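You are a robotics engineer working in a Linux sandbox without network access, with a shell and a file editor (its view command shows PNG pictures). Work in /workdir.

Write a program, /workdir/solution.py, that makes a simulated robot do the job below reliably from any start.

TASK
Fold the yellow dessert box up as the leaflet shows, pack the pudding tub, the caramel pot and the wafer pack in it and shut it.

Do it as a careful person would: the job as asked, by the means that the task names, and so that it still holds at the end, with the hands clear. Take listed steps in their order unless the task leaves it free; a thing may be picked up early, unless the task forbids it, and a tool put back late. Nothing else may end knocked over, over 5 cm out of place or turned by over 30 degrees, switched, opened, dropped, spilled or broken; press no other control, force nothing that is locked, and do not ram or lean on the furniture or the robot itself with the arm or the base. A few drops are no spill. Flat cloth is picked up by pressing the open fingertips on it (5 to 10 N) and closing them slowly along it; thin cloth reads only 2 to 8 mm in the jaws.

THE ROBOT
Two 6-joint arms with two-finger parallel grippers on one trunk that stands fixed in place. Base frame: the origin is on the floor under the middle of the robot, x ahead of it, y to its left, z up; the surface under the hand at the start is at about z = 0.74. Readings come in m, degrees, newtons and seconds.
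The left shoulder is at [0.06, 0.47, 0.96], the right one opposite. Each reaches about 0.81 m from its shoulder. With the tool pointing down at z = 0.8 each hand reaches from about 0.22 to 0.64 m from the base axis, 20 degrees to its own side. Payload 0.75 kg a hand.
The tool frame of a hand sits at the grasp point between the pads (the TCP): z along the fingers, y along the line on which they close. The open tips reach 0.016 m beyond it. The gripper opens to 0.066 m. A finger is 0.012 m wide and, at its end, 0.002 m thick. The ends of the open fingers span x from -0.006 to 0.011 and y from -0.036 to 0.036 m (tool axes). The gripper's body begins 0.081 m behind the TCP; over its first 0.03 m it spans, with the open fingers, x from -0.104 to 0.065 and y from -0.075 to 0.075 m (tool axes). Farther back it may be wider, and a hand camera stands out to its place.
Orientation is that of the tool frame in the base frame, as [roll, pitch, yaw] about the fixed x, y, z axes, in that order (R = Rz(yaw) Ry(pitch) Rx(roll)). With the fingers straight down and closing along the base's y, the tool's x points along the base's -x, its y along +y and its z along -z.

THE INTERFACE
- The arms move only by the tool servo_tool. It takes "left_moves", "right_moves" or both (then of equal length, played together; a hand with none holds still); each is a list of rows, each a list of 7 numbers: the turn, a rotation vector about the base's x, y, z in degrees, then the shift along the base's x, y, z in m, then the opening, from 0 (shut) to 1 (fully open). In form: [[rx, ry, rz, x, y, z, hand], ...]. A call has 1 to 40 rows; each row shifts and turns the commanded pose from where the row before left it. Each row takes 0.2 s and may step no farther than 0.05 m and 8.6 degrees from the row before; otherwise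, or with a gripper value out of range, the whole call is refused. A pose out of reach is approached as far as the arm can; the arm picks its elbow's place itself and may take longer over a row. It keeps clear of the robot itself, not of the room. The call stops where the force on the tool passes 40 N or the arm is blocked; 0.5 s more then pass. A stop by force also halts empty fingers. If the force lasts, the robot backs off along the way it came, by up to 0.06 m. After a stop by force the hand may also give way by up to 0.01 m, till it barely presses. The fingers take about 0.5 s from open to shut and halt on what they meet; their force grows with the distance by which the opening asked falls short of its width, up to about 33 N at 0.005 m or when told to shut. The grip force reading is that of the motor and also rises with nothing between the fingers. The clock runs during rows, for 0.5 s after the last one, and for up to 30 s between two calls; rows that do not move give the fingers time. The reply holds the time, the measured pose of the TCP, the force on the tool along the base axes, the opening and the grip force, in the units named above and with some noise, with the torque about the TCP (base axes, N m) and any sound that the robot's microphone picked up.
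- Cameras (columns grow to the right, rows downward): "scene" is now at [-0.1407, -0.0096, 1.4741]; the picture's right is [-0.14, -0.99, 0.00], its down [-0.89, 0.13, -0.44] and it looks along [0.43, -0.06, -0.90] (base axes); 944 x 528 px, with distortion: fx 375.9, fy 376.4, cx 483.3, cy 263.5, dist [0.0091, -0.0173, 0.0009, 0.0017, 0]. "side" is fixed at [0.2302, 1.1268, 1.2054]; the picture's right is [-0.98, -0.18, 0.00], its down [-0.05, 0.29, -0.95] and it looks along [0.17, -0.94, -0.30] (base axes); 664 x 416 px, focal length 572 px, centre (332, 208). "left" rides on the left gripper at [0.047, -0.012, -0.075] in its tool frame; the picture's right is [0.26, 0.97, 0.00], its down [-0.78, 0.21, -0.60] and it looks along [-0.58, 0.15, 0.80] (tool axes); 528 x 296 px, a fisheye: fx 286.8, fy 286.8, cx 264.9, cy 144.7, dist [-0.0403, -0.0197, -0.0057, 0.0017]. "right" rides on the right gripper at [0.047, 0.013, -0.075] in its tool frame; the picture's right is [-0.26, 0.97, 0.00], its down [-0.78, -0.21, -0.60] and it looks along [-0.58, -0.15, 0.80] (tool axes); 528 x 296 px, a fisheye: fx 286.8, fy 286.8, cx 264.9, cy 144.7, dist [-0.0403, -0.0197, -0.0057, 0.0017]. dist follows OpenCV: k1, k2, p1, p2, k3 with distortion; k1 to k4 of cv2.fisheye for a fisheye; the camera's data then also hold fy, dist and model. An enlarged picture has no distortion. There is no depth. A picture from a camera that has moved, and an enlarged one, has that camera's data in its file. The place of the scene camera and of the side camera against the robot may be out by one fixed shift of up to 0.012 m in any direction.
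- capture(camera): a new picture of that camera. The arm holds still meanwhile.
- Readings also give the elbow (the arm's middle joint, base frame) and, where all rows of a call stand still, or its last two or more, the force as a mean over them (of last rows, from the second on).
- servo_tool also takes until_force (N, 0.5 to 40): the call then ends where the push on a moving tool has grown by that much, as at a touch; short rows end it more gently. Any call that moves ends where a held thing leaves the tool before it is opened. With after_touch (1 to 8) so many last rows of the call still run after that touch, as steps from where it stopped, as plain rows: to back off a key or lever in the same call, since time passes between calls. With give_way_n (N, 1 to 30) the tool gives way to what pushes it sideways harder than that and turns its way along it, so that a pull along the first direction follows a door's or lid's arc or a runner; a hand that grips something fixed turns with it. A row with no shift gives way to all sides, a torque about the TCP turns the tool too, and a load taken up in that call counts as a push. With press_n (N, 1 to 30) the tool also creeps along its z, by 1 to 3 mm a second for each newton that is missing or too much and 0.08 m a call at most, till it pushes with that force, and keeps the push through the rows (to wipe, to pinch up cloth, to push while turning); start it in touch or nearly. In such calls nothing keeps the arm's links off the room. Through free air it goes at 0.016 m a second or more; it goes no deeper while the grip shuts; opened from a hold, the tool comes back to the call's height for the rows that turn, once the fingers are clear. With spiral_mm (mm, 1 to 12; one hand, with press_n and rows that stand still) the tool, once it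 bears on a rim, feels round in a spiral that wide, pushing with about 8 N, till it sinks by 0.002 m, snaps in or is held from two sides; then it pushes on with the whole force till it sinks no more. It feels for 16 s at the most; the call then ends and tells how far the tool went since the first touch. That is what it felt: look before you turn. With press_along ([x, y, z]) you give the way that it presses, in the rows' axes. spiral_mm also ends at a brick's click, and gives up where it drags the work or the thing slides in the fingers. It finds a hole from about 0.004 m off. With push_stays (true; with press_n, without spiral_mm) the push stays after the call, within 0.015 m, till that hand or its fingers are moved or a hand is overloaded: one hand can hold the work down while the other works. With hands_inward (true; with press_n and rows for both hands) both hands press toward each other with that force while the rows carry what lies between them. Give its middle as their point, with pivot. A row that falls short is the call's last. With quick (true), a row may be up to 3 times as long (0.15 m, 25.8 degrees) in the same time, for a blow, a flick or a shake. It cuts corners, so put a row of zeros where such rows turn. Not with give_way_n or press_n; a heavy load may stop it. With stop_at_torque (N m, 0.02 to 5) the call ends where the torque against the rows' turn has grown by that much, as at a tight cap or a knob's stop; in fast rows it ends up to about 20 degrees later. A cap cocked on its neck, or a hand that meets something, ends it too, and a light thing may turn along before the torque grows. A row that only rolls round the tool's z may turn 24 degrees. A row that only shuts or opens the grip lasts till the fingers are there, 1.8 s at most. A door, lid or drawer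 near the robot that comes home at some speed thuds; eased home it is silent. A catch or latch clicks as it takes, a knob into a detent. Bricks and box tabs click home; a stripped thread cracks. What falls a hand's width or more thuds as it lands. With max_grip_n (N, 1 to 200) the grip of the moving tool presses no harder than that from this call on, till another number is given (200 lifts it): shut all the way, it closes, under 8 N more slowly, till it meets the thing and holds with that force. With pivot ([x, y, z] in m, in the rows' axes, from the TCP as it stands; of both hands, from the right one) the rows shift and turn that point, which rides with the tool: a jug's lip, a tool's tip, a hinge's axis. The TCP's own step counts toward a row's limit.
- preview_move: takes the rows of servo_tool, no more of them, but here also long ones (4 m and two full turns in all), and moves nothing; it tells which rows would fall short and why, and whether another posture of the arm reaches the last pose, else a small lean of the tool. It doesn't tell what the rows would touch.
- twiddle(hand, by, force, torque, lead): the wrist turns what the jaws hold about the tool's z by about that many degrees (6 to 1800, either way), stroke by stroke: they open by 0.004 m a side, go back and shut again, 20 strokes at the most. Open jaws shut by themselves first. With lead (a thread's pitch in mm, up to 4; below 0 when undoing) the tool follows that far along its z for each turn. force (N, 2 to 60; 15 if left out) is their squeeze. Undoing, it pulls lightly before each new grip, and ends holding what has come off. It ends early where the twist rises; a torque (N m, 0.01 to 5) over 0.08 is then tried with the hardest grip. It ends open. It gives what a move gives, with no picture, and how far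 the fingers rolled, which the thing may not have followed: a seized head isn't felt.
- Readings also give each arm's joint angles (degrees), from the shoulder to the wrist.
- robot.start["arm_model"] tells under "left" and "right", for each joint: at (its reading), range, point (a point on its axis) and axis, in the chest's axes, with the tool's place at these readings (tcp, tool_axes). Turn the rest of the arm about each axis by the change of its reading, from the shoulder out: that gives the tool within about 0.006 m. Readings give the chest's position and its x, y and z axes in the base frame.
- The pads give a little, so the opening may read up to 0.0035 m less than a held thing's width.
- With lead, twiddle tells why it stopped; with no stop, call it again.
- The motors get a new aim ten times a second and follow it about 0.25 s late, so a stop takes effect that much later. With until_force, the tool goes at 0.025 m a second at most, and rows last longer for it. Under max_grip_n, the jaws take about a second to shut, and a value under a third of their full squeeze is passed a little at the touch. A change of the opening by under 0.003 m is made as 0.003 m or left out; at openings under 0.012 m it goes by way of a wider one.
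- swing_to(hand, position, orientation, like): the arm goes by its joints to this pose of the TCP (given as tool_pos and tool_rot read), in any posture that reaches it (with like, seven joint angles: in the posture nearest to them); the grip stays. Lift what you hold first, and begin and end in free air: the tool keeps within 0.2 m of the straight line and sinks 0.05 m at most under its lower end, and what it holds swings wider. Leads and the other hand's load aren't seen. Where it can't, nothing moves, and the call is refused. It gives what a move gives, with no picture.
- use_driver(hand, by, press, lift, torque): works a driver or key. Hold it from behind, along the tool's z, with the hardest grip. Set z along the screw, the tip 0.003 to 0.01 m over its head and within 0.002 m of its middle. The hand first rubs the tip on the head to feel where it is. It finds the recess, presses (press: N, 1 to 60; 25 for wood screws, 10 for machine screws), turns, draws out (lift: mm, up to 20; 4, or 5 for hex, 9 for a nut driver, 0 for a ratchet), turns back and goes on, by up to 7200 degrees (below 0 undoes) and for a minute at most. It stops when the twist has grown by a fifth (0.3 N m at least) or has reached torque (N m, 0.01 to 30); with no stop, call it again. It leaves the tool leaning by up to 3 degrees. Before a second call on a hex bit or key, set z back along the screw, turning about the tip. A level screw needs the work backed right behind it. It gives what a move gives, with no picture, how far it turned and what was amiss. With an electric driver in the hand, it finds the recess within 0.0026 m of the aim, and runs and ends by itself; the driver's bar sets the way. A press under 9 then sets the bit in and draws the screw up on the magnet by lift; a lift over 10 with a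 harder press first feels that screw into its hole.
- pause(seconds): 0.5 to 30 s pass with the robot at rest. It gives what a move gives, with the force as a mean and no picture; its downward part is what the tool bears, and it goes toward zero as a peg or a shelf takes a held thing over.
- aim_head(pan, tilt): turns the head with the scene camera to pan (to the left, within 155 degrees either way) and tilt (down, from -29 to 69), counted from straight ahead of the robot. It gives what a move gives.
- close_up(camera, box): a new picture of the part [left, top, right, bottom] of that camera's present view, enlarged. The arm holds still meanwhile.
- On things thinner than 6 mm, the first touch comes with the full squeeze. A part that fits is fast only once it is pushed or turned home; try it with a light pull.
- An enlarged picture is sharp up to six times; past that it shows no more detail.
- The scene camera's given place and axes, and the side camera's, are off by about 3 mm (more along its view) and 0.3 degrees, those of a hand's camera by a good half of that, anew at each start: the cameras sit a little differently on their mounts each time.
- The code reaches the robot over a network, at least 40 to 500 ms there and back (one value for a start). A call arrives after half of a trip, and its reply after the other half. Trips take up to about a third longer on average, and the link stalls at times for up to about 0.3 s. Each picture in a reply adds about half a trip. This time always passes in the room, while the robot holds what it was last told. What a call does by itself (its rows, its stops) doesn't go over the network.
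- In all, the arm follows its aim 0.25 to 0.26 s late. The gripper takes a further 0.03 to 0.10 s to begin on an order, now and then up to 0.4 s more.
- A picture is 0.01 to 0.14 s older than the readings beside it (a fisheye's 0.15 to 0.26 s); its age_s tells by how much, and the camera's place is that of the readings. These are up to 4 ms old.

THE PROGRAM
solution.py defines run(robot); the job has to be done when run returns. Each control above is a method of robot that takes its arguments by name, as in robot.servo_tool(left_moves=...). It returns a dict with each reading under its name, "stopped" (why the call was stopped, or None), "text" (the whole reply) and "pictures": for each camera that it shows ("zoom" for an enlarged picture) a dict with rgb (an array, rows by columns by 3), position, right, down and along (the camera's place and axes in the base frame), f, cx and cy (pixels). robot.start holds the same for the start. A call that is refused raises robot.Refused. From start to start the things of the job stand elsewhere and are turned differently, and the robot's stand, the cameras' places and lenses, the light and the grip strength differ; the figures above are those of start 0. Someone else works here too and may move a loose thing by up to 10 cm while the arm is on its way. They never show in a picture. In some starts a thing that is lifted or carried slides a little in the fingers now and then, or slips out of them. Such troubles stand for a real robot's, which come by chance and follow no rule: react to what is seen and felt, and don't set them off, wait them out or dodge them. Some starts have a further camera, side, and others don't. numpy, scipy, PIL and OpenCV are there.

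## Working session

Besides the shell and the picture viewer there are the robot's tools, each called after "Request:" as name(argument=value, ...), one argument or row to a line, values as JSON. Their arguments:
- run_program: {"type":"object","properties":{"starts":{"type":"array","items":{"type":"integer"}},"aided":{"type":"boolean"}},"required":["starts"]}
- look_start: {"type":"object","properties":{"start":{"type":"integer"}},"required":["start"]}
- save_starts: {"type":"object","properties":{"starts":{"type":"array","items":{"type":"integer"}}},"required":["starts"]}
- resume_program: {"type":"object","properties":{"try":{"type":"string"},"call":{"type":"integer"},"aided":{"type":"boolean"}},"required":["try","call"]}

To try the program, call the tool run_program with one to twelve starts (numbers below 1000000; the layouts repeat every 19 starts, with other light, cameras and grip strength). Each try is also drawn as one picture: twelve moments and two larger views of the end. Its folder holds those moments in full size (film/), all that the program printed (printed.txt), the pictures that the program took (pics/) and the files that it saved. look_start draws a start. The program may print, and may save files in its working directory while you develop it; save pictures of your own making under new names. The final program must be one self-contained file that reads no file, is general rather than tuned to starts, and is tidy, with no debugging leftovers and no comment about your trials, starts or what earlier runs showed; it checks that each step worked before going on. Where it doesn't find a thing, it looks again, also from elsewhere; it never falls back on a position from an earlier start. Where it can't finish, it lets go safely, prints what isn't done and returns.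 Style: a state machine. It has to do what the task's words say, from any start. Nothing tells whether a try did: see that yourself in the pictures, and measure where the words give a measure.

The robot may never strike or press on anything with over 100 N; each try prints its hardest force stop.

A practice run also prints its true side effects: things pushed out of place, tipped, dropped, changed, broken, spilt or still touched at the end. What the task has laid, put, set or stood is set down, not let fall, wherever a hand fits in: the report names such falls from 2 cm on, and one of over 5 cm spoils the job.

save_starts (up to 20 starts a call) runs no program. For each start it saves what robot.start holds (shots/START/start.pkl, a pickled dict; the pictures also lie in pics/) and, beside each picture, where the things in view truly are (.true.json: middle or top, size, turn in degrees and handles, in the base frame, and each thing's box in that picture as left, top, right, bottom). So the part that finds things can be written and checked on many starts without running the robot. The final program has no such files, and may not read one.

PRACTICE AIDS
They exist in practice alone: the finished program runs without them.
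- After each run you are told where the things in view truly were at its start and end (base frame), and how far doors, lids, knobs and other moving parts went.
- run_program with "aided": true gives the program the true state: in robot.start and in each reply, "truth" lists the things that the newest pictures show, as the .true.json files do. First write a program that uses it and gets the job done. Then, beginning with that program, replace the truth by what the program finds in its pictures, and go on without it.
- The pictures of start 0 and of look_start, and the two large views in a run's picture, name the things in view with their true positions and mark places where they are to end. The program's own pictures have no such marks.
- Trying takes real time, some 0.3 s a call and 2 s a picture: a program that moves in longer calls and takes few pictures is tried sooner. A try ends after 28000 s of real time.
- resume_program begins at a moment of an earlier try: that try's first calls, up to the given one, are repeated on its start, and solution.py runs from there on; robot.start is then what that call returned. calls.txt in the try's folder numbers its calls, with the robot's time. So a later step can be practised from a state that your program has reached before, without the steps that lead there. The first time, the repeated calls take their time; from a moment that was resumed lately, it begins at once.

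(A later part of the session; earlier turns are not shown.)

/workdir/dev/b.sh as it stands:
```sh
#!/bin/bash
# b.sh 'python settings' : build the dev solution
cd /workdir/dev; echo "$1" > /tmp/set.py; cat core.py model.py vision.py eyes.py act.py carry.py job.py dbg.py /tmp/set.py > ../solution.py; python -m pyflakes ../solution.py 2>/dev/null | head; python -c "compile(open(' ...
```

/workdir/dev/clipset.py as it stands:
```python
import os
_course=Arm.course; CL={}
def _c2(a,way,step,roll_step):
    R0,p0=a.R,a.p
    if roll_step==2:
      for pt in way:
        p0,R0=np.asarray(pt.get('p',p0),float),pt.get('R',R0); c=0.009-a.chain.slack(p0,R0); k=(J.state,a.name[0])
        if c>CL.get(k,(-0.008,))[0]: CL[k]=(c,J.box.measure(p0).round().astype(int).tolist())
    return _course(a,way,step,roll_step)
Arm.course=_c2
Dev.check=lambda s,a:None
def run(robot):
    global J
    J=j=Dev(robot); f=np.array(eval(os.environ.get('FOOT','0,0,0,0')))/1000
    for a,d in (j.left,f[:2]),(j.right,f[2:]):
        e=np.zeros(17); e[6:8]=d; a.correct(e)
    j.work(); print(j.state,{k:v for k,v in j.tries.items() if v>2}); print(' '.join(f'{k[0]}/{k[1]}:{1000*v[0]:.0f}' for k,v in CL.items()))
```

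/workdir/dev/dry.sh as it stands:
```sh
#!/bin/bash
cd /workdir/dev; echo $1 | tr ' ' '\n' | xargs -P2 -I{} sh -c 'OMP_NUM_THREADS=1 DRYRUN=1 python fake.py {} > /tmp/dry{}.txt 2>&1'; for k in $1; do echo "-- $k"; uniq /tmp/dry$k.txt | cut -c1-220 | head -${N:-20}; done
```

```bash
cd /workdir/dev; tail -8 /tmp/dry13.txt; grep -n "def prime_side" -A32 act.py; sed -n 59,118p act.py
```

```text
    ~~~~~~~~~~~~^^^^^^
  File "/workdir/solution.py", line 312, in together
    self.play({arm: arm.aims(arm.course(way, step, roll_step)) for arm, way in ways.items()}, wait, **options)
                             ~~~~~~~~~~^^^^^^^^^^^^^^^^^^^^^^
  File "/workdir/solution.py", line 2173, in _c2
    if c>CL.get(k,(-0.008,))[0]: CL[k]=(c,J.box.measure(p0).round().astype(int).tolist())
                                          ^^^^^^^^^^^^^
AttributeError: 'NoneType' object has no attribute 'measure'
108:def prime_side(rig, s, top):
109-    """Pin one side down and lift the whole blank by the opposite, overhanging one: the pinned side keeps a slant."""
110-    if s == FAR:
111-        hold(rig, rig.right, 118, -133, 0, closing=(0, 1), gap=0.064)
112-        hook = Hook(rig, rig.left, ('side', s), rig.box.on(('side', -s), -139.7, 30), lean=12)
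113-    else:
114-        hold(rig, rig.left, -118, 45, 10, towards=(0, 1), closing=(0, 1), gap=0.064)
115-        hook = Hook(rig, rig.right, ('side', s), rig.box.on(('side', -s), 139.7, -45), lean=25)
116-    hook.catch(1.7, -0.012)
117-    hook.swing(top, 4, moment=0.25)
118-    rig.move(hook.arm, *hook.arc[-2::-1], hook.at(hook.edge, force=0 * Z))
119-    hook.leave(0)
120-    rig.box.bends['side', s] = 9
121-
122-
123-def fold_side(rig, s, press):
124-    """Fold a side far over, so that it springs back to about upright."""
125-    edge = rig.box.on(('side', s), s * 139.7, -38)
126-    hook = Hook(rig, rig.right, ('side', s), edge, lean=10 if s == NEAR else 20)
127-    hook.catch(1.7, 0 if rig.floor(edge, 0.002) == BOARD_TOP else -0.008)
128-    hook.swing(150, 8, press=press)
129-    hook.leave(0.03)
130-    rig.box.bends['side', s] = 80
131-
132-
133-def fold_ear(rig, arm, ear, lean, squeeze):
134-    """Sweep an ear round with the outer finger, held low, and squeeze it toward its side."""
135-    box, s, out = rig.box, ear[1], PANELS[ear][2][1]
136-    R = leaning(box.along(-out, 0), box.along(0, out), lean)
137-    outer = np.sign(R[:, 1] @ box.along(s, 0))
138-
139-    def finger(u, v, gap, fu=0, fv=0, height=10, **more):
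140-        return at(box.at(s * u, out * v, height), R, tip(outer, gap / 1000), gap=gap / 1000, force=box.along(s * fu, out * fv), **more)
class Hook:
    """The outer finger of an open hand, as a hook under a cut edge that turns about a crease."""

    def __init__(self, rig, arm, crease, edge, tilt=12, lean=10):
        self.rig, self.arm, self.edge = rig, arm, edge
        point, axis = rig.box.on('base', *PANELS[crease][1]), unit(rig.box.along(*HINGES[crease][1]))
        self.pivot = point + axis * ((edge - point) @ axis)
        spoke = edge - self.pivot
        self.out, self.length = unit(spoke * [1, 1, 0]), np.linalg.norm(spoke)
        self.start = np.degrees(np.arcsin(spoke[2] / self.length))
        across = axis * np.sign(axis @ (arm.chain.points[0] - edge))
        tilt = min(tilt, np.interp(edge[0], [0.24, 0.26, 0.28, 0.3], [5, 12, 17, 35]))  # the robot's own deck is close
        R = reaching(arm, edge - 0.025 * self.out,
                     lambda more: turn(np.cross(Z, self.out), tilt - more / 3) @ leaning(np.cross(Z, across), across, lean + more))
        roll = max(abs(arm.chain.posture(self.pivot + self.length * unit(self.out + k * Z), R)[0][5]) for k in (0, 1, 2, 9))
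        self.R = R @ turn(Z, 180) if roll > np.radians(170) else R
        self.corner = tip(np.sign(self.R[:, 1] @ self.out)) - 0.004 * np.sign(self.R[2, 0]) * min(lean / 10, 1) * X
        self.depth, self.push, self.arc = 0, 0, []

    def at(self, point, share=1, **more):
        """The waypoint with a point on the pad, a share of the hook's depth up from the tip."""
        return at(point, self.R, self.corner - share * self.depth * Z, **more)

    def catch(self, push, lowest, depth=0.012):
        """Come down outside the edge and bear on it, no lower than lowest over the board or than the other finger allows."""
        lowest = max(lowest, 0.001 - FULL_GAP * abs(self.R[2, 1]))
        self.depth, self.push = min(depth, self.edge[2] - BOARD_TOP - lowest), push
        self.rig.go(self.arm, self.at(self.edge + 0.012 * (self.out - self.R[:, 2]), 0, gap=FULL_GAP))
        self.rig.settle(self.arm, within=0.0015)
        self.rig.move(self.arm, self.at(self.edge + 0.01 * self.out, step=0.008, force=-2 * Z),
                      self.at(self.edge, force=-Z - push * self.out, rows=3), dict(rows=1))

    def swing(self, top, pace, moment=0.1, press=0):
        """Take the edge up to an angle; toward the upright the finger goes over to the outer face."""
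        for angle in np.linspace(self.start, top, int((top - self.start) / pace) + 2)[1:]:
            c, s, over = np.cos(np.radians(angle)), np.sin(np.radians(angle)), np.interp(angle, [60, 90], [0, 1])
            radial, normal, r = c * self.out + s * Z, c * Z - s * self.out, self.length - 0.012 * over
            force = moment / r * min((angle - self.start) / 15, 1) * normal - np.interp(angle, [30, 60], [self.push, 0]) * radial
            self.arc.append(self.at(self.pivot + r * radial - 0.0015 * over * normal, 1 - over, force=force, rows=1))
        self.rig.move(self.arm, *self.arc, *[dict(force=press * normal)] * (press > 0), wait=2)
        if press:
            self.rig.move(self.arm, dict(force=normal), *self.arc[-2:-7:-1])

    def leave(self, rise):
        """Let the edge go, outward and upward."""
        p = self.arm.p
        self.rig.move(self.arm, dict(p=p + 0.012 * self.out + rise * Z, force=0 * Z, rows=3), dict(p=p + 0.03 * self.out + 0.045 * Z))


def prime_side(rig, s, top):
    """Pin one side down and lift the whole blank by the opposite, overhanging one: the pinned side keeps a slant."""
    if s == FAR:
        hold(rig, rig.right, 118, -133, 0, closing=(0, 1), gap=0.064)
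        hook = Hook(rig, rig.left, ('side', s), rig.box.on(('side', -s), -139.7, 30), lean=12)
    else:
        hold(rig, rig.left, -118, 45, 10, towards=(0, 1), closing=(0, 1), gap=0.064)
        hook = Hook(rig, rig.right, ('side', s), rig.box.on(('side', -s), 139.7, -45), lean=25)
    hook.catch(1.7, -0.012)
    hook.swing(top, 4, moment=0.25)
    rig.move(hook.arm, *hook.arc[-2::-1], hook.at(hook.edge, force=0 * Z))
```

```bash
cd /workdir/dev; sed -i 's/if roll_step==2:/if roll_step==2 and J.box and not any(f.function in("leave","let_go","park") for f in inspect.stack(0)):/; s/^import os/import os,inspect/; s/for k,v in CL.items()))/for k,v in CL.items() if v[0]>0.001))/; s/{1000\*v\[0\]:.0f}/{1000*v[0]:.0f}@{v[1]}/' clipset.py; ./b.sh "$(cat clipset.py)"; for F in -14,10,-14,-10; do echo "FOOT $F"; FOOT=$F N=6 ./dry.sh "$(seq -s' ' 0 18)" | grep -v "The box is" | tr '\n' ' ' | sed 's/-- /\n/g'; done
```

```text
FOOT -14,10,-14,-10

0 done {}  
1 done {'clear space': 3}  
2 done {'clear space': 3}  
3 done {}  
4 done {}  
5 done {}  
6 done {} prime_side/l:26@[-59, 29, 155] 
7 done {'clear space': 3}  
8 done {}  
9 done {}  
10 done {'clear space': 3}  
11 done {}  
12 done {'clear space': 3}  
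13 done {'clear space': 3}  
14 done {'clear space': 3}  
15 done {}  
16 done {'clear space': 3}  
17 done {'clear space': 3}  
18 done {'clear space': 3} prime_side/l:21@[-59, 29, 155] 
```

```bash
cd /workdir/dev; sed -n 1,47p act.py; for F in 0,0,0,0 -7,4,0,0; do echo "FOOT $F"; FOOT=$F N=6 ./dry.sh "6 18" | grep -v "The box is" | tr '\n' ' ' | sed 's/-- /\n/g'; done; FOOT=12,-12,12,12 N=6 ./dry.sh "0 3 6 18 10 14" | grep -v "The box is" | tr '\n' ' ' | sed 's/-- /\n/g'
```

```text
# ---- Folding ----

def park(rig, *arms):
    """Take hands that touch nothing out of the way and out of the picture."""
    height = rig.box.corners()[:, 2].max() - BOARD_TOP + 0.05 if rig.box else 0.15
    ways = {}
    for arm in arms:
        if not arm.parked:
            arm.trim = np.zeros(6)
            rest = dict(p=np.array([0.32, 0.45 * arm.side, 0.95]), R=leaning(-arm.side * X))
            ways[arm] = rig.travel(arm, rest, max(height, 0.1))
    if ways:
        rig.together(ways, quick=True, max_grip_n=200)
    for arm in ways:
        if arm.adrift:
            rig.regain(arm)
        arm.parked = True


def let_go(rig, *arms):
    """Ease off, open what is shut, and draw back along the fingers."""
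    ways = {arm: [dict(force=0 * Z, rows=2), dict(gap=max(arm.gap, 0.03), rows=1 if arm.gap > 0.03 else 4),
                  dict(p=arm.p - 0.045 * arm.R[:, 2])] for arm in arms if not arm.parked}
    if ways:
        rig.together(ways)


def reaching(arm, place, leant):
    """Tool axes with as little more lean as it takes to reach a place."""
    for more in range(0, 16, 2):
        if arm.chain.slack(**at(place, leant(more))) > 0.02:
            break
    return leant(more)


def hold(rig, arm, u, v, lean, towards=None, closing=None, force=20, gap=0.0, height=3):
    """Press on the box from above with both fingertips."""
    box = rig.box
    place = box.at(u, v, height)
    towards = box.along(*towards) if towards else unit((arm.chain.points[0] - place) * [1, 1, 0])
    R = reaching(arm, place, lambda more: leaning(box.along(*(closing or (-arm.side, 0))), towards, lean + more))
    rig.go(arm, at(place + 0.015 * Z, R, gap=gap))
    rig.settle(arm, within=0.003)
    rig.move(arm, at(place, R, step=0.008), dict(force=-force * Z))

FOOT 0,0,0,0

6 done {} prime_side/l:11@[-59, 29, 155] 
18 done {'clear space': 3} prime_side/l:6@[-59, 29, 155] FOOT -7,4,0,0

6 done {} prime_side/l:18@[-59, 29, 155] 
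18 done {'clear space': 3} prime_side/l:13@[-59, 29, 155] 
0 done {}  
3 done {}  
6 done {}  
18 done {'clear space': 3}  
10 done {'clear space': 3}  
14 done {'clear space': 3}  
```

```bash
cd /workdir/dev; ./b.sh "pass"; N=22 PH=45 ./dry.sh "13 6" 2>&1 | grep -v "fold_wings"; ./final.sh; python unused.py; md5sum ../solution.py; cp ../solution.py final_v7.txt; mkdir -p v7; cp core.py model.py vision.py eyes.py act.py carry.py job.py v7/; awk 'length>140' ../solution.py | wc -l
```

```text
-- 13
HIT prime_side l:deck=4@-120,29,12
HIT fold_sides r:deck=5@-120,-38,21
HIT shut_lid r:Fl=0@2,-87,75 r:L=0@2,-84,67 l:Fl=1@0,57,72
The box is folded, packed and shut.
done 455 {'clear space': 3, 'seat the tabs': 2, 'fold wing -1': 2, 'fold wing 1': 2}
-- 6
HIT prime_side l:FORCE=1@-69,32,141
HIT shut_lid r:Fl=0@2,-80,64 r:L=0@2,-85,68 l:Fl=1@0,57,72
The box is folded, packed and shut.
done 410 {'seat the tabs': 2, 'fold wing -1': 2, 'fold wing 1': 2}
  1994  12816 100485 ../solution.py
undefined set()
d83ad0ad5a66d6809fd5b8b5f710c4fe  ../solution.py
0
```

Request:
run_program(
  starts=[203,206,211,212,213,214,215,216,217,218,219,220],
)

```text
start 203: the program ran to its end; ended at 1161 s after 479 calls; force stops 0; side effects: none; picture: runs/109_start203/film.png
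truly, at the start (base frame, m): yellow dessert box middle [0.45, -0.278, 0.757], turned 180.0 degrees; pudding tub middle [0.402, 0.113, 0.772], turned -178.0 degrees; yellow dessert box inside top [0.45, -0.28, 0.759], turned 180.0 degrees; caramel pot middle [0.507, 0.073, 0.772], turned -94.0 degrees; wafer pack middle [0.548, 0.0, 0.772], turned -50.0 degrees; white prep board middle [0.45, -0.28, 0.748], turned -90.0 degrees; yellow dessert box right side middle [0.334, -0.278, 0.757], turned to 0.0 degrees (shut 90.0, open 0.0); yellow dessert box front wall middle [0.45, -0.188, 0.757], turned to -0.0 degrees (shut 90.0, open 0.0); yellow dessert box back wall middle [0.45, -0.369, 0.757], turned to -0.0 degrees (shut 90.0, open 0.0); yellow dessert box wall top middle [0.45, -0.16, 0.757], turned to -0.0 degrees (shut 90.0, open 0.0); yellow dessert box right back ear middle [0.335, -0.369, 0.757], turned to 0.0 degrees (shut 90.0, open 0.0); yellow dessert box right front ear middle [0.334, -0.186, 0.757], turned to -0.0 degrees (shut 90.0, open 0.0); yellow dessert box inner wall middle [0.45, -0.133, 0.757], turned to 0.0 degrees (shut 90.0, open 0.0); yellow dessert box left side middle [0.566, -0.278, 0.757], turned to 0.0 degrees (shut 90.0, open 0.0); yellow dessert box left back ear middle [0.565, -0.369, 0.757], turned to 0.0 degrees (shut 90.0, open 0.0); yellow dessert box left front ear middle [0.566, -0.186, 0.757], turned to -0.0 degrees (shut 90.0, open 0.0)
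truly, at the end (base frame, m): yellow dessert box middle [0.391, 0.005, 0.757], turned -179.0 degrees; pudding tub middle [0.344, 0.003, 0.775], turned -177.0 degrees; yellow dessert box inside top [0.391, 0.003, 0.759], turned -179.0 degrees; caramel pot middle [0.392, -0.019, 0.775], turned -92.0 degrees; wafer pack middle [0.439, -0.006, 0.775], turned -86.0 degrees; white prep board middle [0.45, -0.28, 0.748], turned -90.0 degrees; yellow dessert box wall top middle [0.39, 0.068, 0.806], turned to 80.6 degrees (shut 90.0, open 0.0); yellow dessert box right front ear middle [0.328, 0.067, 0.782], turned to 89.6 degrees (shut 90.0, open 0.0); yellow dessert box front wall middle [0.39, 0.071, 0.782], turned to 89.5 degrees (shut 90.0, open 0.0); yellow dessert box right back ear middle [0.328, -0.06, 0.782], turned to 89.8 degrees (shut 90.0, open 0.0); yellow dessert box inner wall middle [0.39, 0.064, 0.783], turned to 98.4 degrees (shut 90.0, open 0.0); yellow dessert box back wall middle [0.392, -0.063, 0.782], turned to 87.5 degrees (shut 90.0, open 0.0); yellow dessert box lid flap middle [0.39, 0.06, 0.783], turned to 85.7 degrees (shut 90.0, open 0.0); yellow dessert box left front ear middle [0.452, 0.069, 0.782], turned to 89.6 degrees (shut 90.0, open 0.0)
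truly, parts that move: yellow dessert box right side turns from 90 (shut) to 0 (open) degrees: 0 at the start, 0 to 147.3 on the way, 89.8 at the end; yellow dessert box front wall turns from 90 (shut) to 0 (open) degrees: -0 at the start, -0 to 90.6 on the way, 89.5 at the end; yellow dessert box back wall turns from 90 (shut) to 0 (open) degrees: -0 at the start, -3.3 to 90.7 on the way, 87.5 at the end; yellow dessert box wall top turns from 90 (shut) to 0 (open) degrees: -0 at the start, -0 to 96.4 on the way, 80.6 at the end; yellow dessert box right back ear turns from 90 (shut) to 0 (open) degrees: 0 at the start, -28.4 to 172 on the way, 89.8 at the end; yellow dessert box right front ear turns from 90 (shut) to 0 (open) degrees: -0 at the start, -28.4 to 143.7 on the way, 89.6 at the end; yellow dessert box inner wall turns from 90 (shut) to 0 (open) degrees: 0 at the start, 0 to 109.4 on the way, 98.4 at the end; yellow dessert box left side turns from 90 (shut) to 0 (open) degrees: 0 at the start, 0 to 145.6 on the way, 89.8 at the end
The box is folded, packed and shut.

start 206: the program ran to its end; ended at 1269 s after 535 calls; force stops 0; side effects: none; picture: runs/109_start206/film.png
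truly, at the start (base frame, m): yellow dessert box middle [0.441, -0.11, 0.757], turned 180.0 degrees; pudding tub middle [0.354, 0.209, 0.772], turned 73.0 degrees; yellow dessert box inside top [0.441, -0.112, 0.759], turned 180.0 degrees; caramel pot middle [0.569, 0.117, 0.772], turned -13.0 degrees; wafer pack middle [0.552, 0.214, 0.772], turned 165.0 degrees; yellow dessert box right side middle [0.325, -0.109, 0.757], turned to 0.0 degrees (shut 90.0, open 0.0); yellow dessert box right back ear middle [0.325, -0.2, 0.757], turned to 0.0 degrees (shut 90.0, open 0.0); yellow dessert box right front ear middle [0.326, -0.017, 0.757], turned to -0.0 degrees (shut 90.0, open 0.0); white prep board middle [0.441, -0.112, 0.748], turned -90.0 degrees; yellow dessert box back wall middle [0.441, -0.201, 0.757], turned to -0.0 degrees (shut 90.0, open 0.0); yellow dessert box front wall middle [0.441, -0.019, 0.757], turned to -0.0 degrees (shut 90.0, open 0.0); yellow dessert box wall top middle [0.441, 0.008, 0.757], turned to -0.0 degrees (shut 90.0, open 0.0); yellow dessert box right lid wing middle [0.335, -0.289, 0.757], turned to 0.0 degrees (shut 90.0, open 0.0); yellow dessert box inner wall middle [0.442, 0.035, 0.757], turned to 0.0 degrees (shut 90.0, open 0.0); yellow dessert box lid middle [0.44, -0.286, 0.757], turned to 0.0 degrees (shut 90.0, open 0.0); yellow dessert box left side middle [0.557, -0.11, 0.757], turned to 0.0 degrees (shut 90.0, open 0.0)
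truly, at the end (base frame, m): yellow dessert box middle [0.394, 0.029, 0.757], turned -179.0 degrees; pudding tub middle [0.342, 0.013, 0.775], turned 73.0 degrees; yellow dessert box inside top [0.394, 0.027, 0.759], turned -179.0 degrees; caramel pot middle [0.393, -0.009, 0.775], turned 1.0 degrees; wafer pack middle [0.441, 0.012, 0.775], turned 92.0 degrees; yellow dessert box wall top middle [0.393, 0.093, 0.806], turned to 83.3 degrees (shut 90.0, open 0.0); yellow dessert box right front ear middle [0.331, 0.092, 0.782], turned to 89.6 degrees (shut 90.0, open 0.0); yellow dessert box front wall middle [0.393, 0.096, 0.782], turned to 89.4 degrees (shut 90.0, open 0.0); white prep board middle [0.441, -0.111, 0.748], turned -90.0 degrees; yellow dessert box inner wall middle [0.393, 0.089, 0.783], turned to 95.8 degrees (shut 90.0, open 0.0); yellow dessert box lid flap middle [0.393, 0.084, 0.785], turned to 86.7 degrees (shut 90.0, open 0.0); yellow dessert box left front ear middle [0.455, 0.093, 0.782], turned to 89.6 degrees (shut 90.0, open 0.0); yellow dessert box right back ear middle [0.33, -0.035, 0.782], turned to 89.4 degrees (shut 90.0, open 0.0); yellow dessert box back wall middle [0.395, -0.039, 0.782], turned to 87.4 degrees (shut 90.0, open 0.0)
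truly, parts that move: yellow dessert box right side turns from 90 (shut) to 0 (open) degrees: 0 at the start, 0 to 146.2 on the way, 89.7 at the end; yellow dessert box right back ear turns from 90 (shut) to 0 (open) degrees: 0 at the start, -26 to 170.9 on the way, 89.4 at the end; yellow dessert box right front ear turns from 90 (shut) to 0 (open) degrees: -0 at the start, -26.1 to 140.8 on the way, 89.6 at the end; yellow dessert box back wall turns from 90 (shut) to 0 (open) degrees: -0 at the start, -0.8 to 90.7 on the way, 87.4 at the end; yellow dessert box front wall turns from 90 (shut) to 0 (open) degrees: -0 at the start, -0.8 to 91 on the way, 89.4 at the end; yellow dessert box wall top turns from 90 (shut) to 0 (open) degrees: -0 at the start, -0 to 96.6 on the way, 83.3 at the end; yellow dessert box right lid wing turns from 90 (shut) to 0 (open) degrees: 0 at the start, 0 to 172 on the way, 92.2 at the end; yellow dessert box inner wall turns from 90 (shut) to 0 (open) degrees: 0 at the start, 0 to 109.5 on the way, 95.8 at the end
clear_space: the pudding tub is no longer where it was
The box is folded, packed and shut.

start 211: the program ran to its end; ended at 1108 s after 494 calls; force stops 0; side effects: none; picture: runs/109_start211/film.png
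truly, at the start (base frame, m): yellow dessert box middle [0.442, -0.164, 0.757], turned 180.0 degrees; pudding tub middle [0.337, 0.179, 0.772], turned -54.0 degrees; yellow dessert box inside top [0.442, -0.165, 0.759], turned 180.0 degrees; caramel pot middle [0.503, 0.067, 0.772], turned -61.0 degrees; wafer pack middle [0.466, 0.203, 0.772], turned 122.0 degrees; yellow dessert box right side middle [0.327, -0.163, 0.757], turned to 0.0 degrees (shut 90.0, open 0.0); yellow dessert box right front ear middle [0.327, -0.071, 0.757], turned to -0.0 degrees (shut 90.0, open 0.0); yellow dessert box right back ear middle [0.327, -0.254, 0.757], turned to 0.0 degrees (shut 90.0, open 0.0); yellow dessert box front wall middle [0.442, -0.073, 0.757], turned to -0.0 degrees (shut 90.0, open 0.0); yellow dessert box wall top middle [0.442, -0.045, 0.757], turned to -0.0 degrees (shut 90.0, open 0.0); white prep board middle [0.442, -0.165, 0.748], turned -90.0 degrees; yellow dessert box inner wall middle [0.443, -0.019, 0.757], turned to 0.0 degrees (shut 90.0, open 0.0); yellow dessert box back wall middle [0.442, -0.254, 0.757], turned to -0.0 degrees (shut 90.0, open 0.0); yellow dessert box right lid wing middle [0.337, -0.343, 0.757], turned to 0.0 degrees (shut 90.0, open 0.0); yellow dessert box lid middle [0.442, -0.34, 0.757], turned to 0.0 degrees (shut 90.0, open 0.0); yellow dessert box left side middle [0.558, -0.164, 0.757], turned to 0.0 degrees (shut 90.0, open 0.0)
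truly, at the end (base frame, m): yellow dessert box middle [0.396, 0.004, 0.757], turned -178.0 degrees; pudding tub middle [0.345, -0.001, 0.775], turned -53.0 degrees; yellow dessert box inside top [0.396, 0.002, 0.759], turned -178.0 degrees; caramel pot middle [0.394, -0.018, 0.775], turned -63.0 degrees; wafer pack middle [0.441, -0.004, 0.775], turned 93.0 degrees; white prep board middle [0.442, -0.165, 0.748], turned -90.0 degrees; yellow dessert box wall top middle [0.393, 0.067, 0.806], turned to 82.0 degrees (shut 90.0, open 0.0); yellow dessert box right back ear middle [0.333, -0.062, 0.782], turned to 89.6 degrees (shut 90.0, open 0.0); yellow dessert box right front ear middle [0.331, 0.065, 0.782], turned to 89.6 degrees (shut 90.0, open 0.0); yellow dessert box front wall middle [0.393, 0.071, 0.782], turned to 89.5 degrees (shut 90.0, open 0.0); yellow dessert box back wall middle [0.398, -0.064, 0.782], turned to 87.5 degrees (shut 90.0, open 0.0); yellow dessert box inner wall middle [0.394, 0.064, 0.783], turned to 97.1 degrees (shut 90.0, open 0.0); yellow dessert box lid flap middle [0.394, 0.059, 0.782], turned to 85.6 degrees (shut 90.0, open 0.0); yellow dessert box left front ear middle [0.456, 0.07, 0.782], turned to 89.6 degrees (shut 90.0, open 0.0); yellow dessert box left back ear middle [0.462, -0.057, 0.782], turned to 89.7 degrees (shut 90.0, open 0.0)
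truly, parts that move: yellow dessert box right side turns from 90 (shut) to 0 (open) degrees: 0 at the start, 0 to 145.9 on the way, 89.8 at the end; yellow dessert box right front ear turns from 90 (shut) to 0 (open) degrees: -0 at the start, -25.3 to 140 on the way, 89.6 at the end; yellow dessert box right back ear turns from 90 (shut) to 0 (open) degrees: 0 at the start, -25.3 to 170.8 on the way, 89.6 at the end; yellow dessert box front wall turns from 90 (shut) to 0 (open) degrees: -0 at the start, -0 to 90.6 on the way, 89.5 at the end; yellow dessert box wall top turns from 90 (shut) to 0 (open) degrees: -0 at the start, -0 to 96.6 on the way, 82 at the end; yellow dessert box inner wall turns from 90 (shut) to 0 (open) degrees: 0 at the start, 0 to 109.7 on the way, 97.1 at the end; yellow dessert box back wall turns from 90 (shut) to 0 (open) degrees: -0 at the start, -3.4 to 90.7 on the way, 87.5 at the end; yellow dessert box right lid wing turns from 90 (shut) to 0 (open) degrees: 0 at the start, -0.3 to 172 on the way, 92 at the end
The box is folded, packed and shut.

start 212: the program ran to its end; ended at 1102 s after 436 calls; force stops 0; side effects: none; picture: runs/109_start212/film.png
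truly, at the start (base frame, m): yellow dessert box middle [0.445, -0.038, 0.757], turned -179.0 degrees; pudding tub middle [0.307, 0.147, 0.772], turned -135.0 degrees; yellow dessert box inside top [0.445, -0.04, 0.759], turned -179.0 degrees; caramel pot middle [0.568, 0.239, 0.772], turned 138.0 degrees; wafer pack middle [0.409, 0.225, 0.772], turned 167.0 degrees; yellow dessert box right side middle [0.329, -0.039, 0.757], turned to 0.0 degrees (shut 90.0, open 0.0); yellow dessert box right back ear middle [0.33, -0.13, 0.757], turned to 0.0 degrees (shut 90.0, open 0.0); yellow dessert box right front ear middle [0.328, 0.053, 0.757], turned to -0.0 degrees (shut 90.0, open 0.0); yellow dessert box right lid wing middle [0.342, -0.218, 0.757], turned to 0.0 degrees (shut 90.0, open 0.0); yellow dessert box back wall middle [0.446, -0.129, 0.757], turned to -0.0 degrees (shut 90.0, open 0.0); white prep board middle [0.445, -0.04, 0.748], turned -89.0 degrees; yellow dessert box front wall middle [0.444, 0.053, 0.757], turned to -0.0 degrees (shut 90.0, open 0.0); yellow dessert box inner wall middle [0.443, 0.107, 0.757], turned to 0.0 degrees (shut 90.0, open 0.0); yellow dessert box wall top middle [0.444, 0.08, 0.757], turned to -0.0 degrees (shut 90.0, open 0.0); yellow dessert box lid middle [0.447, -0.214, 0.757], turned to 0.0 degrees (shut 90.0, open 0.0); yellow dessert box left side middle [0.561, -0.037, 0.757], turned to 0.0 degrees (shut 90.0, open 0.0)
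truly, at the end (base frame, m): yellow dessert box middle [0.392, 0.001, 0.757], turned -179.0 degrees; pudding tub middle [0.343, -0.004, 0.775], turned -135.0 degrees; yellow dessert box inside top [0.392, 0.0, 0.759], turned -179.0 degrees; caramel pot middle [0.389, -0.028, 0.775], turned 139.0 degrees; wafer pack middle [0.439, -0.009, 0.775], turned -89.0 degrees; yellow dessert box wall top middle [0.392, 0.065, 0.806], turned to 85.6 degrees (shut 90.0, open 0.0); yellow dessert box right front ear middle [0.329, 0.064, 0.782], turned to 89.6 degrees (shut 90.0, open 0.0); yellow dessert box front wall middle [0.392, 0.068, 0.782], turned to 89.4 degrees (shut 90.0, open 0.0); yellow dessert box right back ear middle [0.328, -0.062, 0.782], turned to 90.2 degrees (shut 90.0, open 0.0); yellow dessert box back wall middle [0.393, -0.066, 0.782], turned to 87.5 degrees (shut 90.0, open 0.0); yellow dessert box inner wall middle [0.392, 0.061, 0.782], turned to 93.5 degrees (shut 90.0, open 0.0); yellow dessert box lid flap middle [0.392, 0.056, 0.783], turned to 85.8 degrees (shut 90.0, open 0.0); yellow dessert box left front ear middle [0.454, 0.065, 0.782], turned to 89.6 degrees (shut 90.0, open 0.0); yellow dessert box left back ear middle [0.457, -0.061, 0.782], turned to 90.2 degrees (shut 90.0, open 0.0)
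truly, parts that move: yellow dessert box right side turns from 90 (shut) to 0 (open) degrees: 0 at the start, 0 to 145.5 on the way, 89.7 at the end; yellow dessert box right back ear turns from 90 (shut) to 0 (open) degrees: 0 at the start, -24.3 to 171.1 on the way, 90.2 at the end; yellow dessert box right front ear turns from 90 (shut) to 0 (open) degrees: -0 at the start, -24.3 to 139.8 on the way, 89.6 at the end; yellow dessert box right lid wing turns from 90 (shut) to 0 (open) degrees: 0 at the start, 0 to 172 on the way, 92.4 at the end; yellow dessert box back wall turns from 90 (shut) to 0 (open) degrees: -0 at the start, -3.4 to 90.7 on the way, 87.5 at the end; yellow dessert box front wall turns from 90 (shut) to 0 (open) degrees: -0 at the start, -0 to 91 on the way, 89.4 at the end; yellow dessert box inner wall turns from 90 (shut) to 0 (open) degrees: 0 at the start, 0 to 109.2 on the way, 93.5 at the end; yellow dessert box wall top turns from 90 (shut) to 0 (open) degrees: -0 at the start, -0 to 96.3 on the way, 85.6 at the end
The box is folded, packed and shut.

start 213: the program ran to its end; ended at 1113 s after 465 calls; force stops 0; side effects: none; picture: runs/109_start213/film.png
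truly, at the start (base frame, m): yellow dessert box middle [0.437, -0.106, 0.757], turned -179.0 degrees; pudding tub middle [0.381, 0.14, 0.772], turned 100.0 degrees; yellow dessert box inside top [0.437, -0.108, 0.759], turned -179.0 degrees; caramel pot middle [0.467, 0.185, 0.772], turned 122.0 degrees; wafer pack middle [0.543, 0.254, 0.772], turned -172.0 degrees; yellow dessert box right side middle [0.322, -0.107, 0.757], turned to 0.0 degrees (shut 90.0, open 0.0); yellow dessert box right front ear middle [0.321, -0.015, 0.757], turned to -0.0 degrees (shut 90.0, open 0.0); yellow dessert box right back ear middle [0.323, -0.198, 0.757], turned to 0.0 degrees (shut 90.0, open 0.0); white prep board middle [0.437, -0.108, 0.748], turned -89.0 degrees; yellow dessert box front wall middle [0.436, -0.015, 0.757], turned to -0.0 degrees (shut 90.0, open 0.0); yellow dessert box back wall middle [0.438, -0.197, 0.757], turned to -0.0 degrees (shut 90.0, open 0.0); yellow dessert box wall top middle [0.436, 0.012, 0.757], turned to -0.0 degrees (shut 90.0, open 0.0); yellow dessert box inner wall middle [0.435, 0.039, 0.757], turned to 0.0 degrees (shut 90.0, open 0.0); yellow dessert box right lid wing middle [0.335, -0.286, 0.757], turned to 0.0 degrees (shut 90.0, open 0.0); yellow dessert box lid middle [0.439, -0.282, 0.757], turned to 0.0 degrees (shut 90.0, open 0.0); yellow dessert box left side middle [0.553, -0.104, 0.757], turned to 0.0 degrees (shut 90.0, open 0.0)
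truly, at the end (base frame, m): yellow dessert box middle [0.391, 0.0, 0.757], turned 180.0 degrees; pudding tub middle [0.342, -0.007, 0.775], turned 100.0 degrees; yellow dessert box inside top [0.391, -0.002, 0.759], turned 180.0 degrees; caramel pot middle [0.392, -0.033, 0.775], turned 120.0 degrees; wafer pack middle [0.437, -0.016, 0.775], turned -88.0 degrees; yellow dessert box wall top middle [0.391, 0.064, 0.806], turned to 86.8 degrees (shut 90.0, open 0.0); white prep board middle [0.437, -0.107, 0.748], turned -89.0 degrees; yellow dessert box right front ear middle [0.329, 0.064, 0.782], turned to 89.6 degrees (shut 90.0, open 0.0); yellow dessert box front wall middle [0.391, 0.067, 0.782], turned to 89.4 degrees (shut 90.0, open 0.0); yellow dessert box right back ear middle [0.326, -0.063, 0.782], turned to 90.1 degrees (shut 90.0, open 0.0); yellow dessert box inner wall middle [0.391, 0.06, 0.782], turned to 92.3 degrees (shut 90.0, open 0.0); yellow dessert box back wall middle [0.391, -0.068, 0.782], turned to 87.6 degrees (shut 90.0, open 0.0); yellow dessert box lid flap middle [0.391, 0.055, 0.781], turned to 85.2 degrees (shut 90.0, open 0.0); yellow dessert box left front ear middle [0.454, 0.063, 0.782], turned to 89.6 degrees (shut 90.0, open 0.0); yellow dessert box left back ear middle [0.455, -0.063, 0.782], turned to 90.2 degrees (shut 90.0, open 0.0)
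truly, parts that move: yellow dessert box right side turns from 90 (shut) to 0 (open) degrees: 0 at the start, 0 to 147.3 on the way, 89.7 at the end; yellow dessert box right front ear turns from 90 (shut) to 0 (open) degrees: -0 at the start, -28.4 to 137.3 on the way, 89.6 at the end; yellow dessert box right back ear turns from 90 (shut) to 0 (open) degrees: 0 at the start, -28.3 to 170.4 on the way, 90.1 at the end; yellow dessert box front wall turns from 90 (shut) to 0 (open) degrees: -0 at the start, -0 to 90.8 on the way, 89.4 at the end; yellow dessert box back wall turns from 90 (shut) to 0 (open) degrees: -0 at the start, -3.5 to 90.7 on the way, 87.6 at the end; yellow dessert box wall top turns from 90 (shut) to 0 (open) degrees: -0 at the start, -0 to 96.5 on the way, 86.8 at the end; yellow dessert box inner wall turns from 90 (shut) to 0 (open) degrees: 0 at the start, 0 to 110 on the way, 92.3 at the end; yellow dessert box right lid wing turns from 90 (shut) to 0 (open) degrees: 0 at the start, -0.3 to 172 on the way, 93 at the end
The box is folded, packed and shut.

start 214: the program ran to its end; ended at 1104 s after 479 calls; force stops 0; side effects: none; picture: runs/109_start214/film.png
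truly, at the start (base frame, m): yellow dessert box middle [0.395, -0.222, 0.757], turned -180.0 degrees; pudding tub middle [0.412, 0.211, 0.765], turned 1.0 degrees; yellow dessert box inside top [0.395, -0.224, 0.759], turned -180.0 degrees; caramel pot middle [0.408, 0.004, 0.772], turned 91.0 degrees; wafer pack middle [0.351, -0.005, 0.772], turned -97.0 degrees; yellow dessert box inner wall middle [0.394, -0.077, 0.757], turned to 0.0 degrees (shut 90.0, open 0.0); yellow dessert box wall top middle [0.394, -0.104, 0.757], turned to 0.0 degrees (shut 90.0, open 0.0); yellow dessert box back wall middle [0.396, -0.313, 0.757], turned to -0.0 degrees (shut 90.0, open 0.0); white prep board middle [0.395, -0.224, 0.748], turned -90.0 degrees; yellow dessert box front wall middle [0.394, -0.132, 0.757], turned to -0.0 degrees (shut 90.0, open 0.0); yellow dessert box right front ear middle [0.279, -0.131, 0.757], turned to -0.0 degrees (shut 90.0, open 0.0); yellow dessert box right back ear middle [0.28, -0.314, 0.757], turned to 0.0 degrees (shut 90.0, open 0.0); yellow dessert box right side middle [0.279, -0.223, 0.757], turned to 0.0 degrees (shut 90.0, open 0.0); yellow dessert box left back ear middle [0.511, -0.312, 0.757], turned to 0.0 degrees (shut 90.0, open 0.0); yellow dessert box left side middle [0.511, -0.221, 0.757], turned to 0.0 degrees (shut 90.0, open 0.0); yellow dessert box lid middle [0.397, -0.399, 0.757], turned to 0.0 degrees (shut 90.0, open 0.0)
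truly, at the end (base frame, m): yellow dessert box middle [0.392, 0.021, 0.757], turned -178.0 degrees; pudding tub middle [0.343, 0.018, 0.775], turned 15.0 degrees; yellow dessert box inside top [0.392, 0.019, 0.759], turned -178.0 degrees; caramel pot middle [0.392, -0.003, 0.775], turned 94.0 degrees; wafer pack middle [0.436, 0.012, 0.775], turned -86.0 degrees; white prep board middle [0.395, -0.224, 0.748], turned -90.0 degrees; yellow dessert box wall top middle [0.389, 0.084, 0.806], turned to 85.5 degrees (shut 90.0, open 0.0); yellow dessert box right front ear middle [0.327, 0.082, 0.782], turned to 89.6 degrees (shut 90.0, open 0.0); yellow dessert box front wall middle [0.389, 0.088, 0.782], turned to 89.4 degrees (shut 90.0, open 0.0); yellow dessert box inner wall middle [0.39, 0.081, 0.782], turned to 93.7 degrees (shut 90.0, open 0.0); yellow dessert box lid flap middle [0.39, 0.076, 0.783], turned to 86.0 degrees (shut 90.0, open 0.0); yellow dessert box left front ear middle [0.452, 0.087, 0.782], turned to 89.6 degrees (shut 90.0, open 0.0); yellow dessert box right back ear middle [0.329, -0.045, 0.782], turned to 89.9 degrees (shut 90.0, open 0.0); yellow dessert box back wall middle [0.394, -0.047, 0.782], turned to 87.5 degrees (shut 90.0, open 0.0)
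truly, parts that move: yellow dessert box inner wall turns from 90 (shut) to 0 (open) degrees: 0 at the start, 0 to 109 on the way, 93.7 at the end; yellow dessert box wall top turns from 90 (shut) to 0 (open) degrees: 0 at the start, 0 to 96.7 on the way, 85.5 at the end; yellow dessert box back wall turns from 90 (shut) to 0 (open) degrees: -0 at the start, -3.3 to 90.7 on the way, 87.5 at the end; yellow dessert box front wall turns from 90 (shut) to 0 (open) degrees: -0 at the start, -0 to 90.8 on the way, 89.4 at the end; yellow dessert box right front ear turns from 90 (shut) to 0 (open) degrees: -0 at the start, -30.2 to 142.2 on the way, 89.6 at the end; yellow dessert box right back ear turns from 90 (shut) to 0 (open) degrees: 0 at the start, -30.2 to 172 on the way, 89.9 at the end; yellow dessert box right side turns from 90 (shut) to 0 (open) degrees: 0 at the start, 0 to 147.8 on the way, 89.7 at the end; yellow dessert box left back ear turns from 90 (shut) to 0 (open) degrees: 0 at the start, -21.8 to 172 on the way, 93.9 at the end
pack: the pudding tub is no longer where it was
The box is folded, packed and shut.

start 215: the program ran to its end; ended at 1034 s after 442 calls; force stops 0; side effects: none; picture: runs/109_start215/film.png
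truly, at the start (base frame, m): yellow dessert box middle [0.497, -0.062, 0.757], turned -180.0 degrees; pudding tub middle [0.426, 0.154, 0.772], turned -130.0 degrees; yellow dessert box inside top [0.497, -0.064, 0.759], turned -180.0 degrees; caramel pot middle [0.587, 0.296, 0.772], turned 57.0 degrees; wafer pack middle [0.444, 0.28, 0.772], turned -143.0 degrees; yellow dessert box right side middle [0.381, -0.063, 0.757], turned to 0.0 degrees (shut 90.0, open 0.0); yellow dessert box right back ear middle [0.382, -0.153, 0.757], turned to 0.0 degrees (shut 90.0, open 0.0); yellow dessert box right front ear middle [0.381, 0.03, 0.757], turned to -0.0 degrees (shut 90.0, open 0.0); yellow dessert box right lid wing middle [0.393, -0.242, 0.757], turned to 0.0 degrees (shut 90.0, open 0.0); yellow dessert box back wall middle [0.497, -0.153, 0.757], turned to -0.0 degrees (shut 90.0, open 0.0); white prep board middle [0.497, -0.064, 0.748], turned -90.0 degrees; yellow dessert box front wall middle [0.496, 0.028, 0.757], turned to -0.0 degrees (shut 90.0, open 0.0); yellow dessert box wall top middle [0.496, 0.056, 0.757], turned to -0.0 degrees (shut 90.0, open 0.0); yellow dessert box lid middle [0.497, -0.239, 0.757], turned to 0.0 degrees (shut 90.0, open 0.0); yellow dessert box inner wall middle [0.496, 0.083, 0.757], turned to 0.0 degrees (shut 90.0, open 0.0); yellow dessert box left side middle [0.612, -0.062, 0.757], turned to 0.0 degrees (shut 90.0, open 0.0)
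truly, at the end (base frame, m): yellow dessert box middle [0.417, 0.03, 0.757], turned -180.0 degrees; pudding tub middle [0.365, 0.026, 0.775], turned -129.0 degrees; yellow dessert box inside top [0.417, 0.028, 0.759], turned -180.0 degrees; caramel pot middle [0.419, -0.001, 0.775], turned 58.0 degrees; wafer pack middle [0.463, 0.019, 0.775], turned -87.0 degrees; yellow dessert box right front ear middle [0.354, 0.093, 0.782], turned to 89.6 degrees (shut 90.0, open 0.0); yellow dessert box wall top middle [0.417, 0.094, 0.806], turned to 86.8 degrees (shut 90.0, open 0.0); yellow dessert box front wall middle [0.417, 0.097, 0.782], turned to 89.4 degrees (shut 90.0, open 0.0); yellow dessert box inner wall middle [0.417, 0.09, 0.782], turned to 92.4 degrees (shut 90.0, open 0.0); yellow dessert box lid flap middle [0.417, 0.085, 0.784], turned to 86.5 degrees (shut 90.0, open 0.0); yellow dessert box left front ear middle [0.479, 0.094, 0.782], turned to 89.6 degrees (shut 90.0, open 0.0)
truly, parts that move: yellow dessert box right side turns from 90 (shut) to 0 (open) degrees: 0 at the start, -0.4 to 145.9 on the way, 89.7 at the end; yellow dessert box right back ear turns from 90 (shut) to 0 (open) degrees: 0 at the start, -25.5 to 172 on the way, 94 at the end; yellow dessert box right front ear turns from 90 (shut) to 0 (open) degrees: -0 at the start, -25.5 to 143.8 on the way, 89.6 at the end; yellow dessert box right lid wing turns from 90 (shut) to 0 (open) degrees: 0 at the start, 0 to 172 on the way, 92.7 at the end; yellow dessert box back wall turns from 90 (shut) to 0 (open) degrees: -0 at the start, -3.4 to 90.7 on the way, 90.7 at the end; yellow dessert box front wall turns from 90 (shut) to 0 (open) degrees: -0 at the start, -0 to 90.9 on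 the way, 89.4 at the end; yellow dessert box wall top turns from 90 (shut) to 0 (open) degrees: -0 at the start, -0 to 96.5 on the way, 86.8 at the end; yellow dessert box lid turns from 90 (shut) to 0 (open) degrees: 0 at the start, -0.3 to 93.1 on the way, 93.1 at the end
The box is folded, packed and shut.

start 216: the program ran to its end; ended at 1155 s after 494 calls; force stops 0; side effects: none; picture: runs/109_start216/film.png
truly, at the start (base frame, m): yellow dessert box middle [0.432, -0.17, 0.757], turned -179.0 degrees; pudding tub middle [0.285, 0.152, 0.772], turned 169.0 degrees; yellow dessert box inside top [0.432, -0.171, 0.759], turned -179.0 degrees; caramel pot middle [0.552, 0.053, 0.772], turned -151.0 degrees; wafer pack middle [0.37, 0.185, 0.772], turned -141.0 degrees; yellow dessert box right front ear middle [0.316, -0.078, 0.757], turned to -0.0 degrees (shut 90.0, open 0.0); yellow dessert box right side middle [0.316, -0.171, 0.757], turned to 0.0 degrees (shut 90.0, open 0.0); yellow dessert box front wall middle [0.431, -0.079, 0.757], turned to -0.0 degrees (shut 90.0, open 0.0); yellow dessert box wall top middle [0.431, -0.052, 0.757], turned to -0.0 degrees (shut 90.0, open 0.0); white prep board middle [0.432, -0.171, 0.748], turned -89.0 degrees; yellow dessert box inner wall middle [0.431, -0.025, 0.757], turned to 0.0 degrees (shut 90.0, open 0.0); yellow dessert box right back ear middle [0.317, -0.261, 0.757], turned to 0.0 degrees (shut 90.0, open 0.0); yellow dessert box back wall middle [0.433, -0.26, 0.757], turned to -0.0 degrees (shut 90.0, open 0.0); yellow dessert box left front ear middle [0.547, -0.076, 0.757], turned to -0.0 degrees (shut 90.0, open 0.0); yellow dessert box left side middle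 [0.548, -0.169, 0.757], turned to 0.0 degrees (shut 90.0, open 0.0); yellow dessert box right lid wing middle [0.329, -0.35, 0.757], turned to 0.0 degrees (shut 90.0, open 0.0)
truly, at the end (base frame, m): yellow dessert box middle [0.391, 0.006, 0.757], turned -180.0 degrees; pudding tub middle [0.344, 0.004, 0.775], turned 137.0 degrees; yellow dessert box inside top [0.391, 0.005, 0.759], turned -180.0 degrees; caramel pot middle [0.392, -0.02, 0.775], turned -152.0 degrees; wafer pack middle [0.438, -0.005, 0.775], turned -87.0 degrees; white prep board middle [0.432, -0.171, 0.748], turned -89.0 degrees; yellow dessert box wall top middle [0.39, 0.07, 0.806], turned to 83.4 degrees (shut 90.0, open 0.0); yellow dessert box right front ear middle [0.328, 0.069, 0.782], turned to 89.6 degrees (shut 90.0, open 0.0); yellow dessert box front wall middle [0.39, 0.073, 0.782], turned to 89.4 degrees (shut 90.0, open 0.0); yellow dessert box right back ear middle [0.327, -0.057, 0.782], turned to 90.0 degrees (shut 90.0, open 0.0); yellow dessert box inner wall middle [0.39, 0.066, 0.783], turned to 95.7 degrees (shut 90.0, open 0.0); yellow dessert box back wall middle [0.391, -0.061, 0.782], turned to 87.6 degrees (shut 90.0, open 0.0); yellow dessert box lid flap middle [0.39, 0.062, 0.781], turned to 85.0 degrees (shut 90.0, open 0.0); yellow dessert box left front ear middle [0.453, 0.07, 0.782], turned to 89.6 degrees (shut 90.0, open 0.0)
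truly, parts that move: yellow dessert box right front ear turns from 90 (shut) to 0 (open) degrees: -0 at the start, -24.1 to 141.4 on the way, 89.6 at the end; yellow dessert box right side turns from 90 (shut) to 0 (open) degrees: 0 at the start, 0 to 145.4 on the way, 89.8 at the end; yellow dessert box front wall turns from 90 (shut) to 0 (open) degrees: -0 at the start, -0 to 91.1 on the way, 89.4 at the end; yellow dessert box wall top turns from 90 (shut) to 0 (open) degrees: -0 at the start, -0 to 96.6 on the way, 83.4 at the end; yellow dessert box inner wall turns from 90 (shut) to 0 (open) degrees: 0 at the start, 0 to 110.4 on the way, 95.7 at the end; yellow dessert box right back ear turns from 90 (shut) to 0 (open) degrees: 0 at the start, -24.1 to 171.2 on the way, 90 at the end; yellow dessert box back wall turns from 90 (shut) to 0 (open) degrees: -0 at the start, -3.4 to 90.7 on the way, 87.6 at the end; yellow dessert box left front ear turns from 90 (shut) to 0 (open) degrees: -0 at the start, -22.3 to 140.1 on the way, 89.6 at the end
pack: stopped in row 8 (left hand): the held thing left the tool; the commanded pose is now the measured one
The box is folded, packed and shut.

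start 217: the program ran to its end; ended at 1022 s after 429 calls; force stops 0; side effects: none; picture: runs/109_start217/film.png
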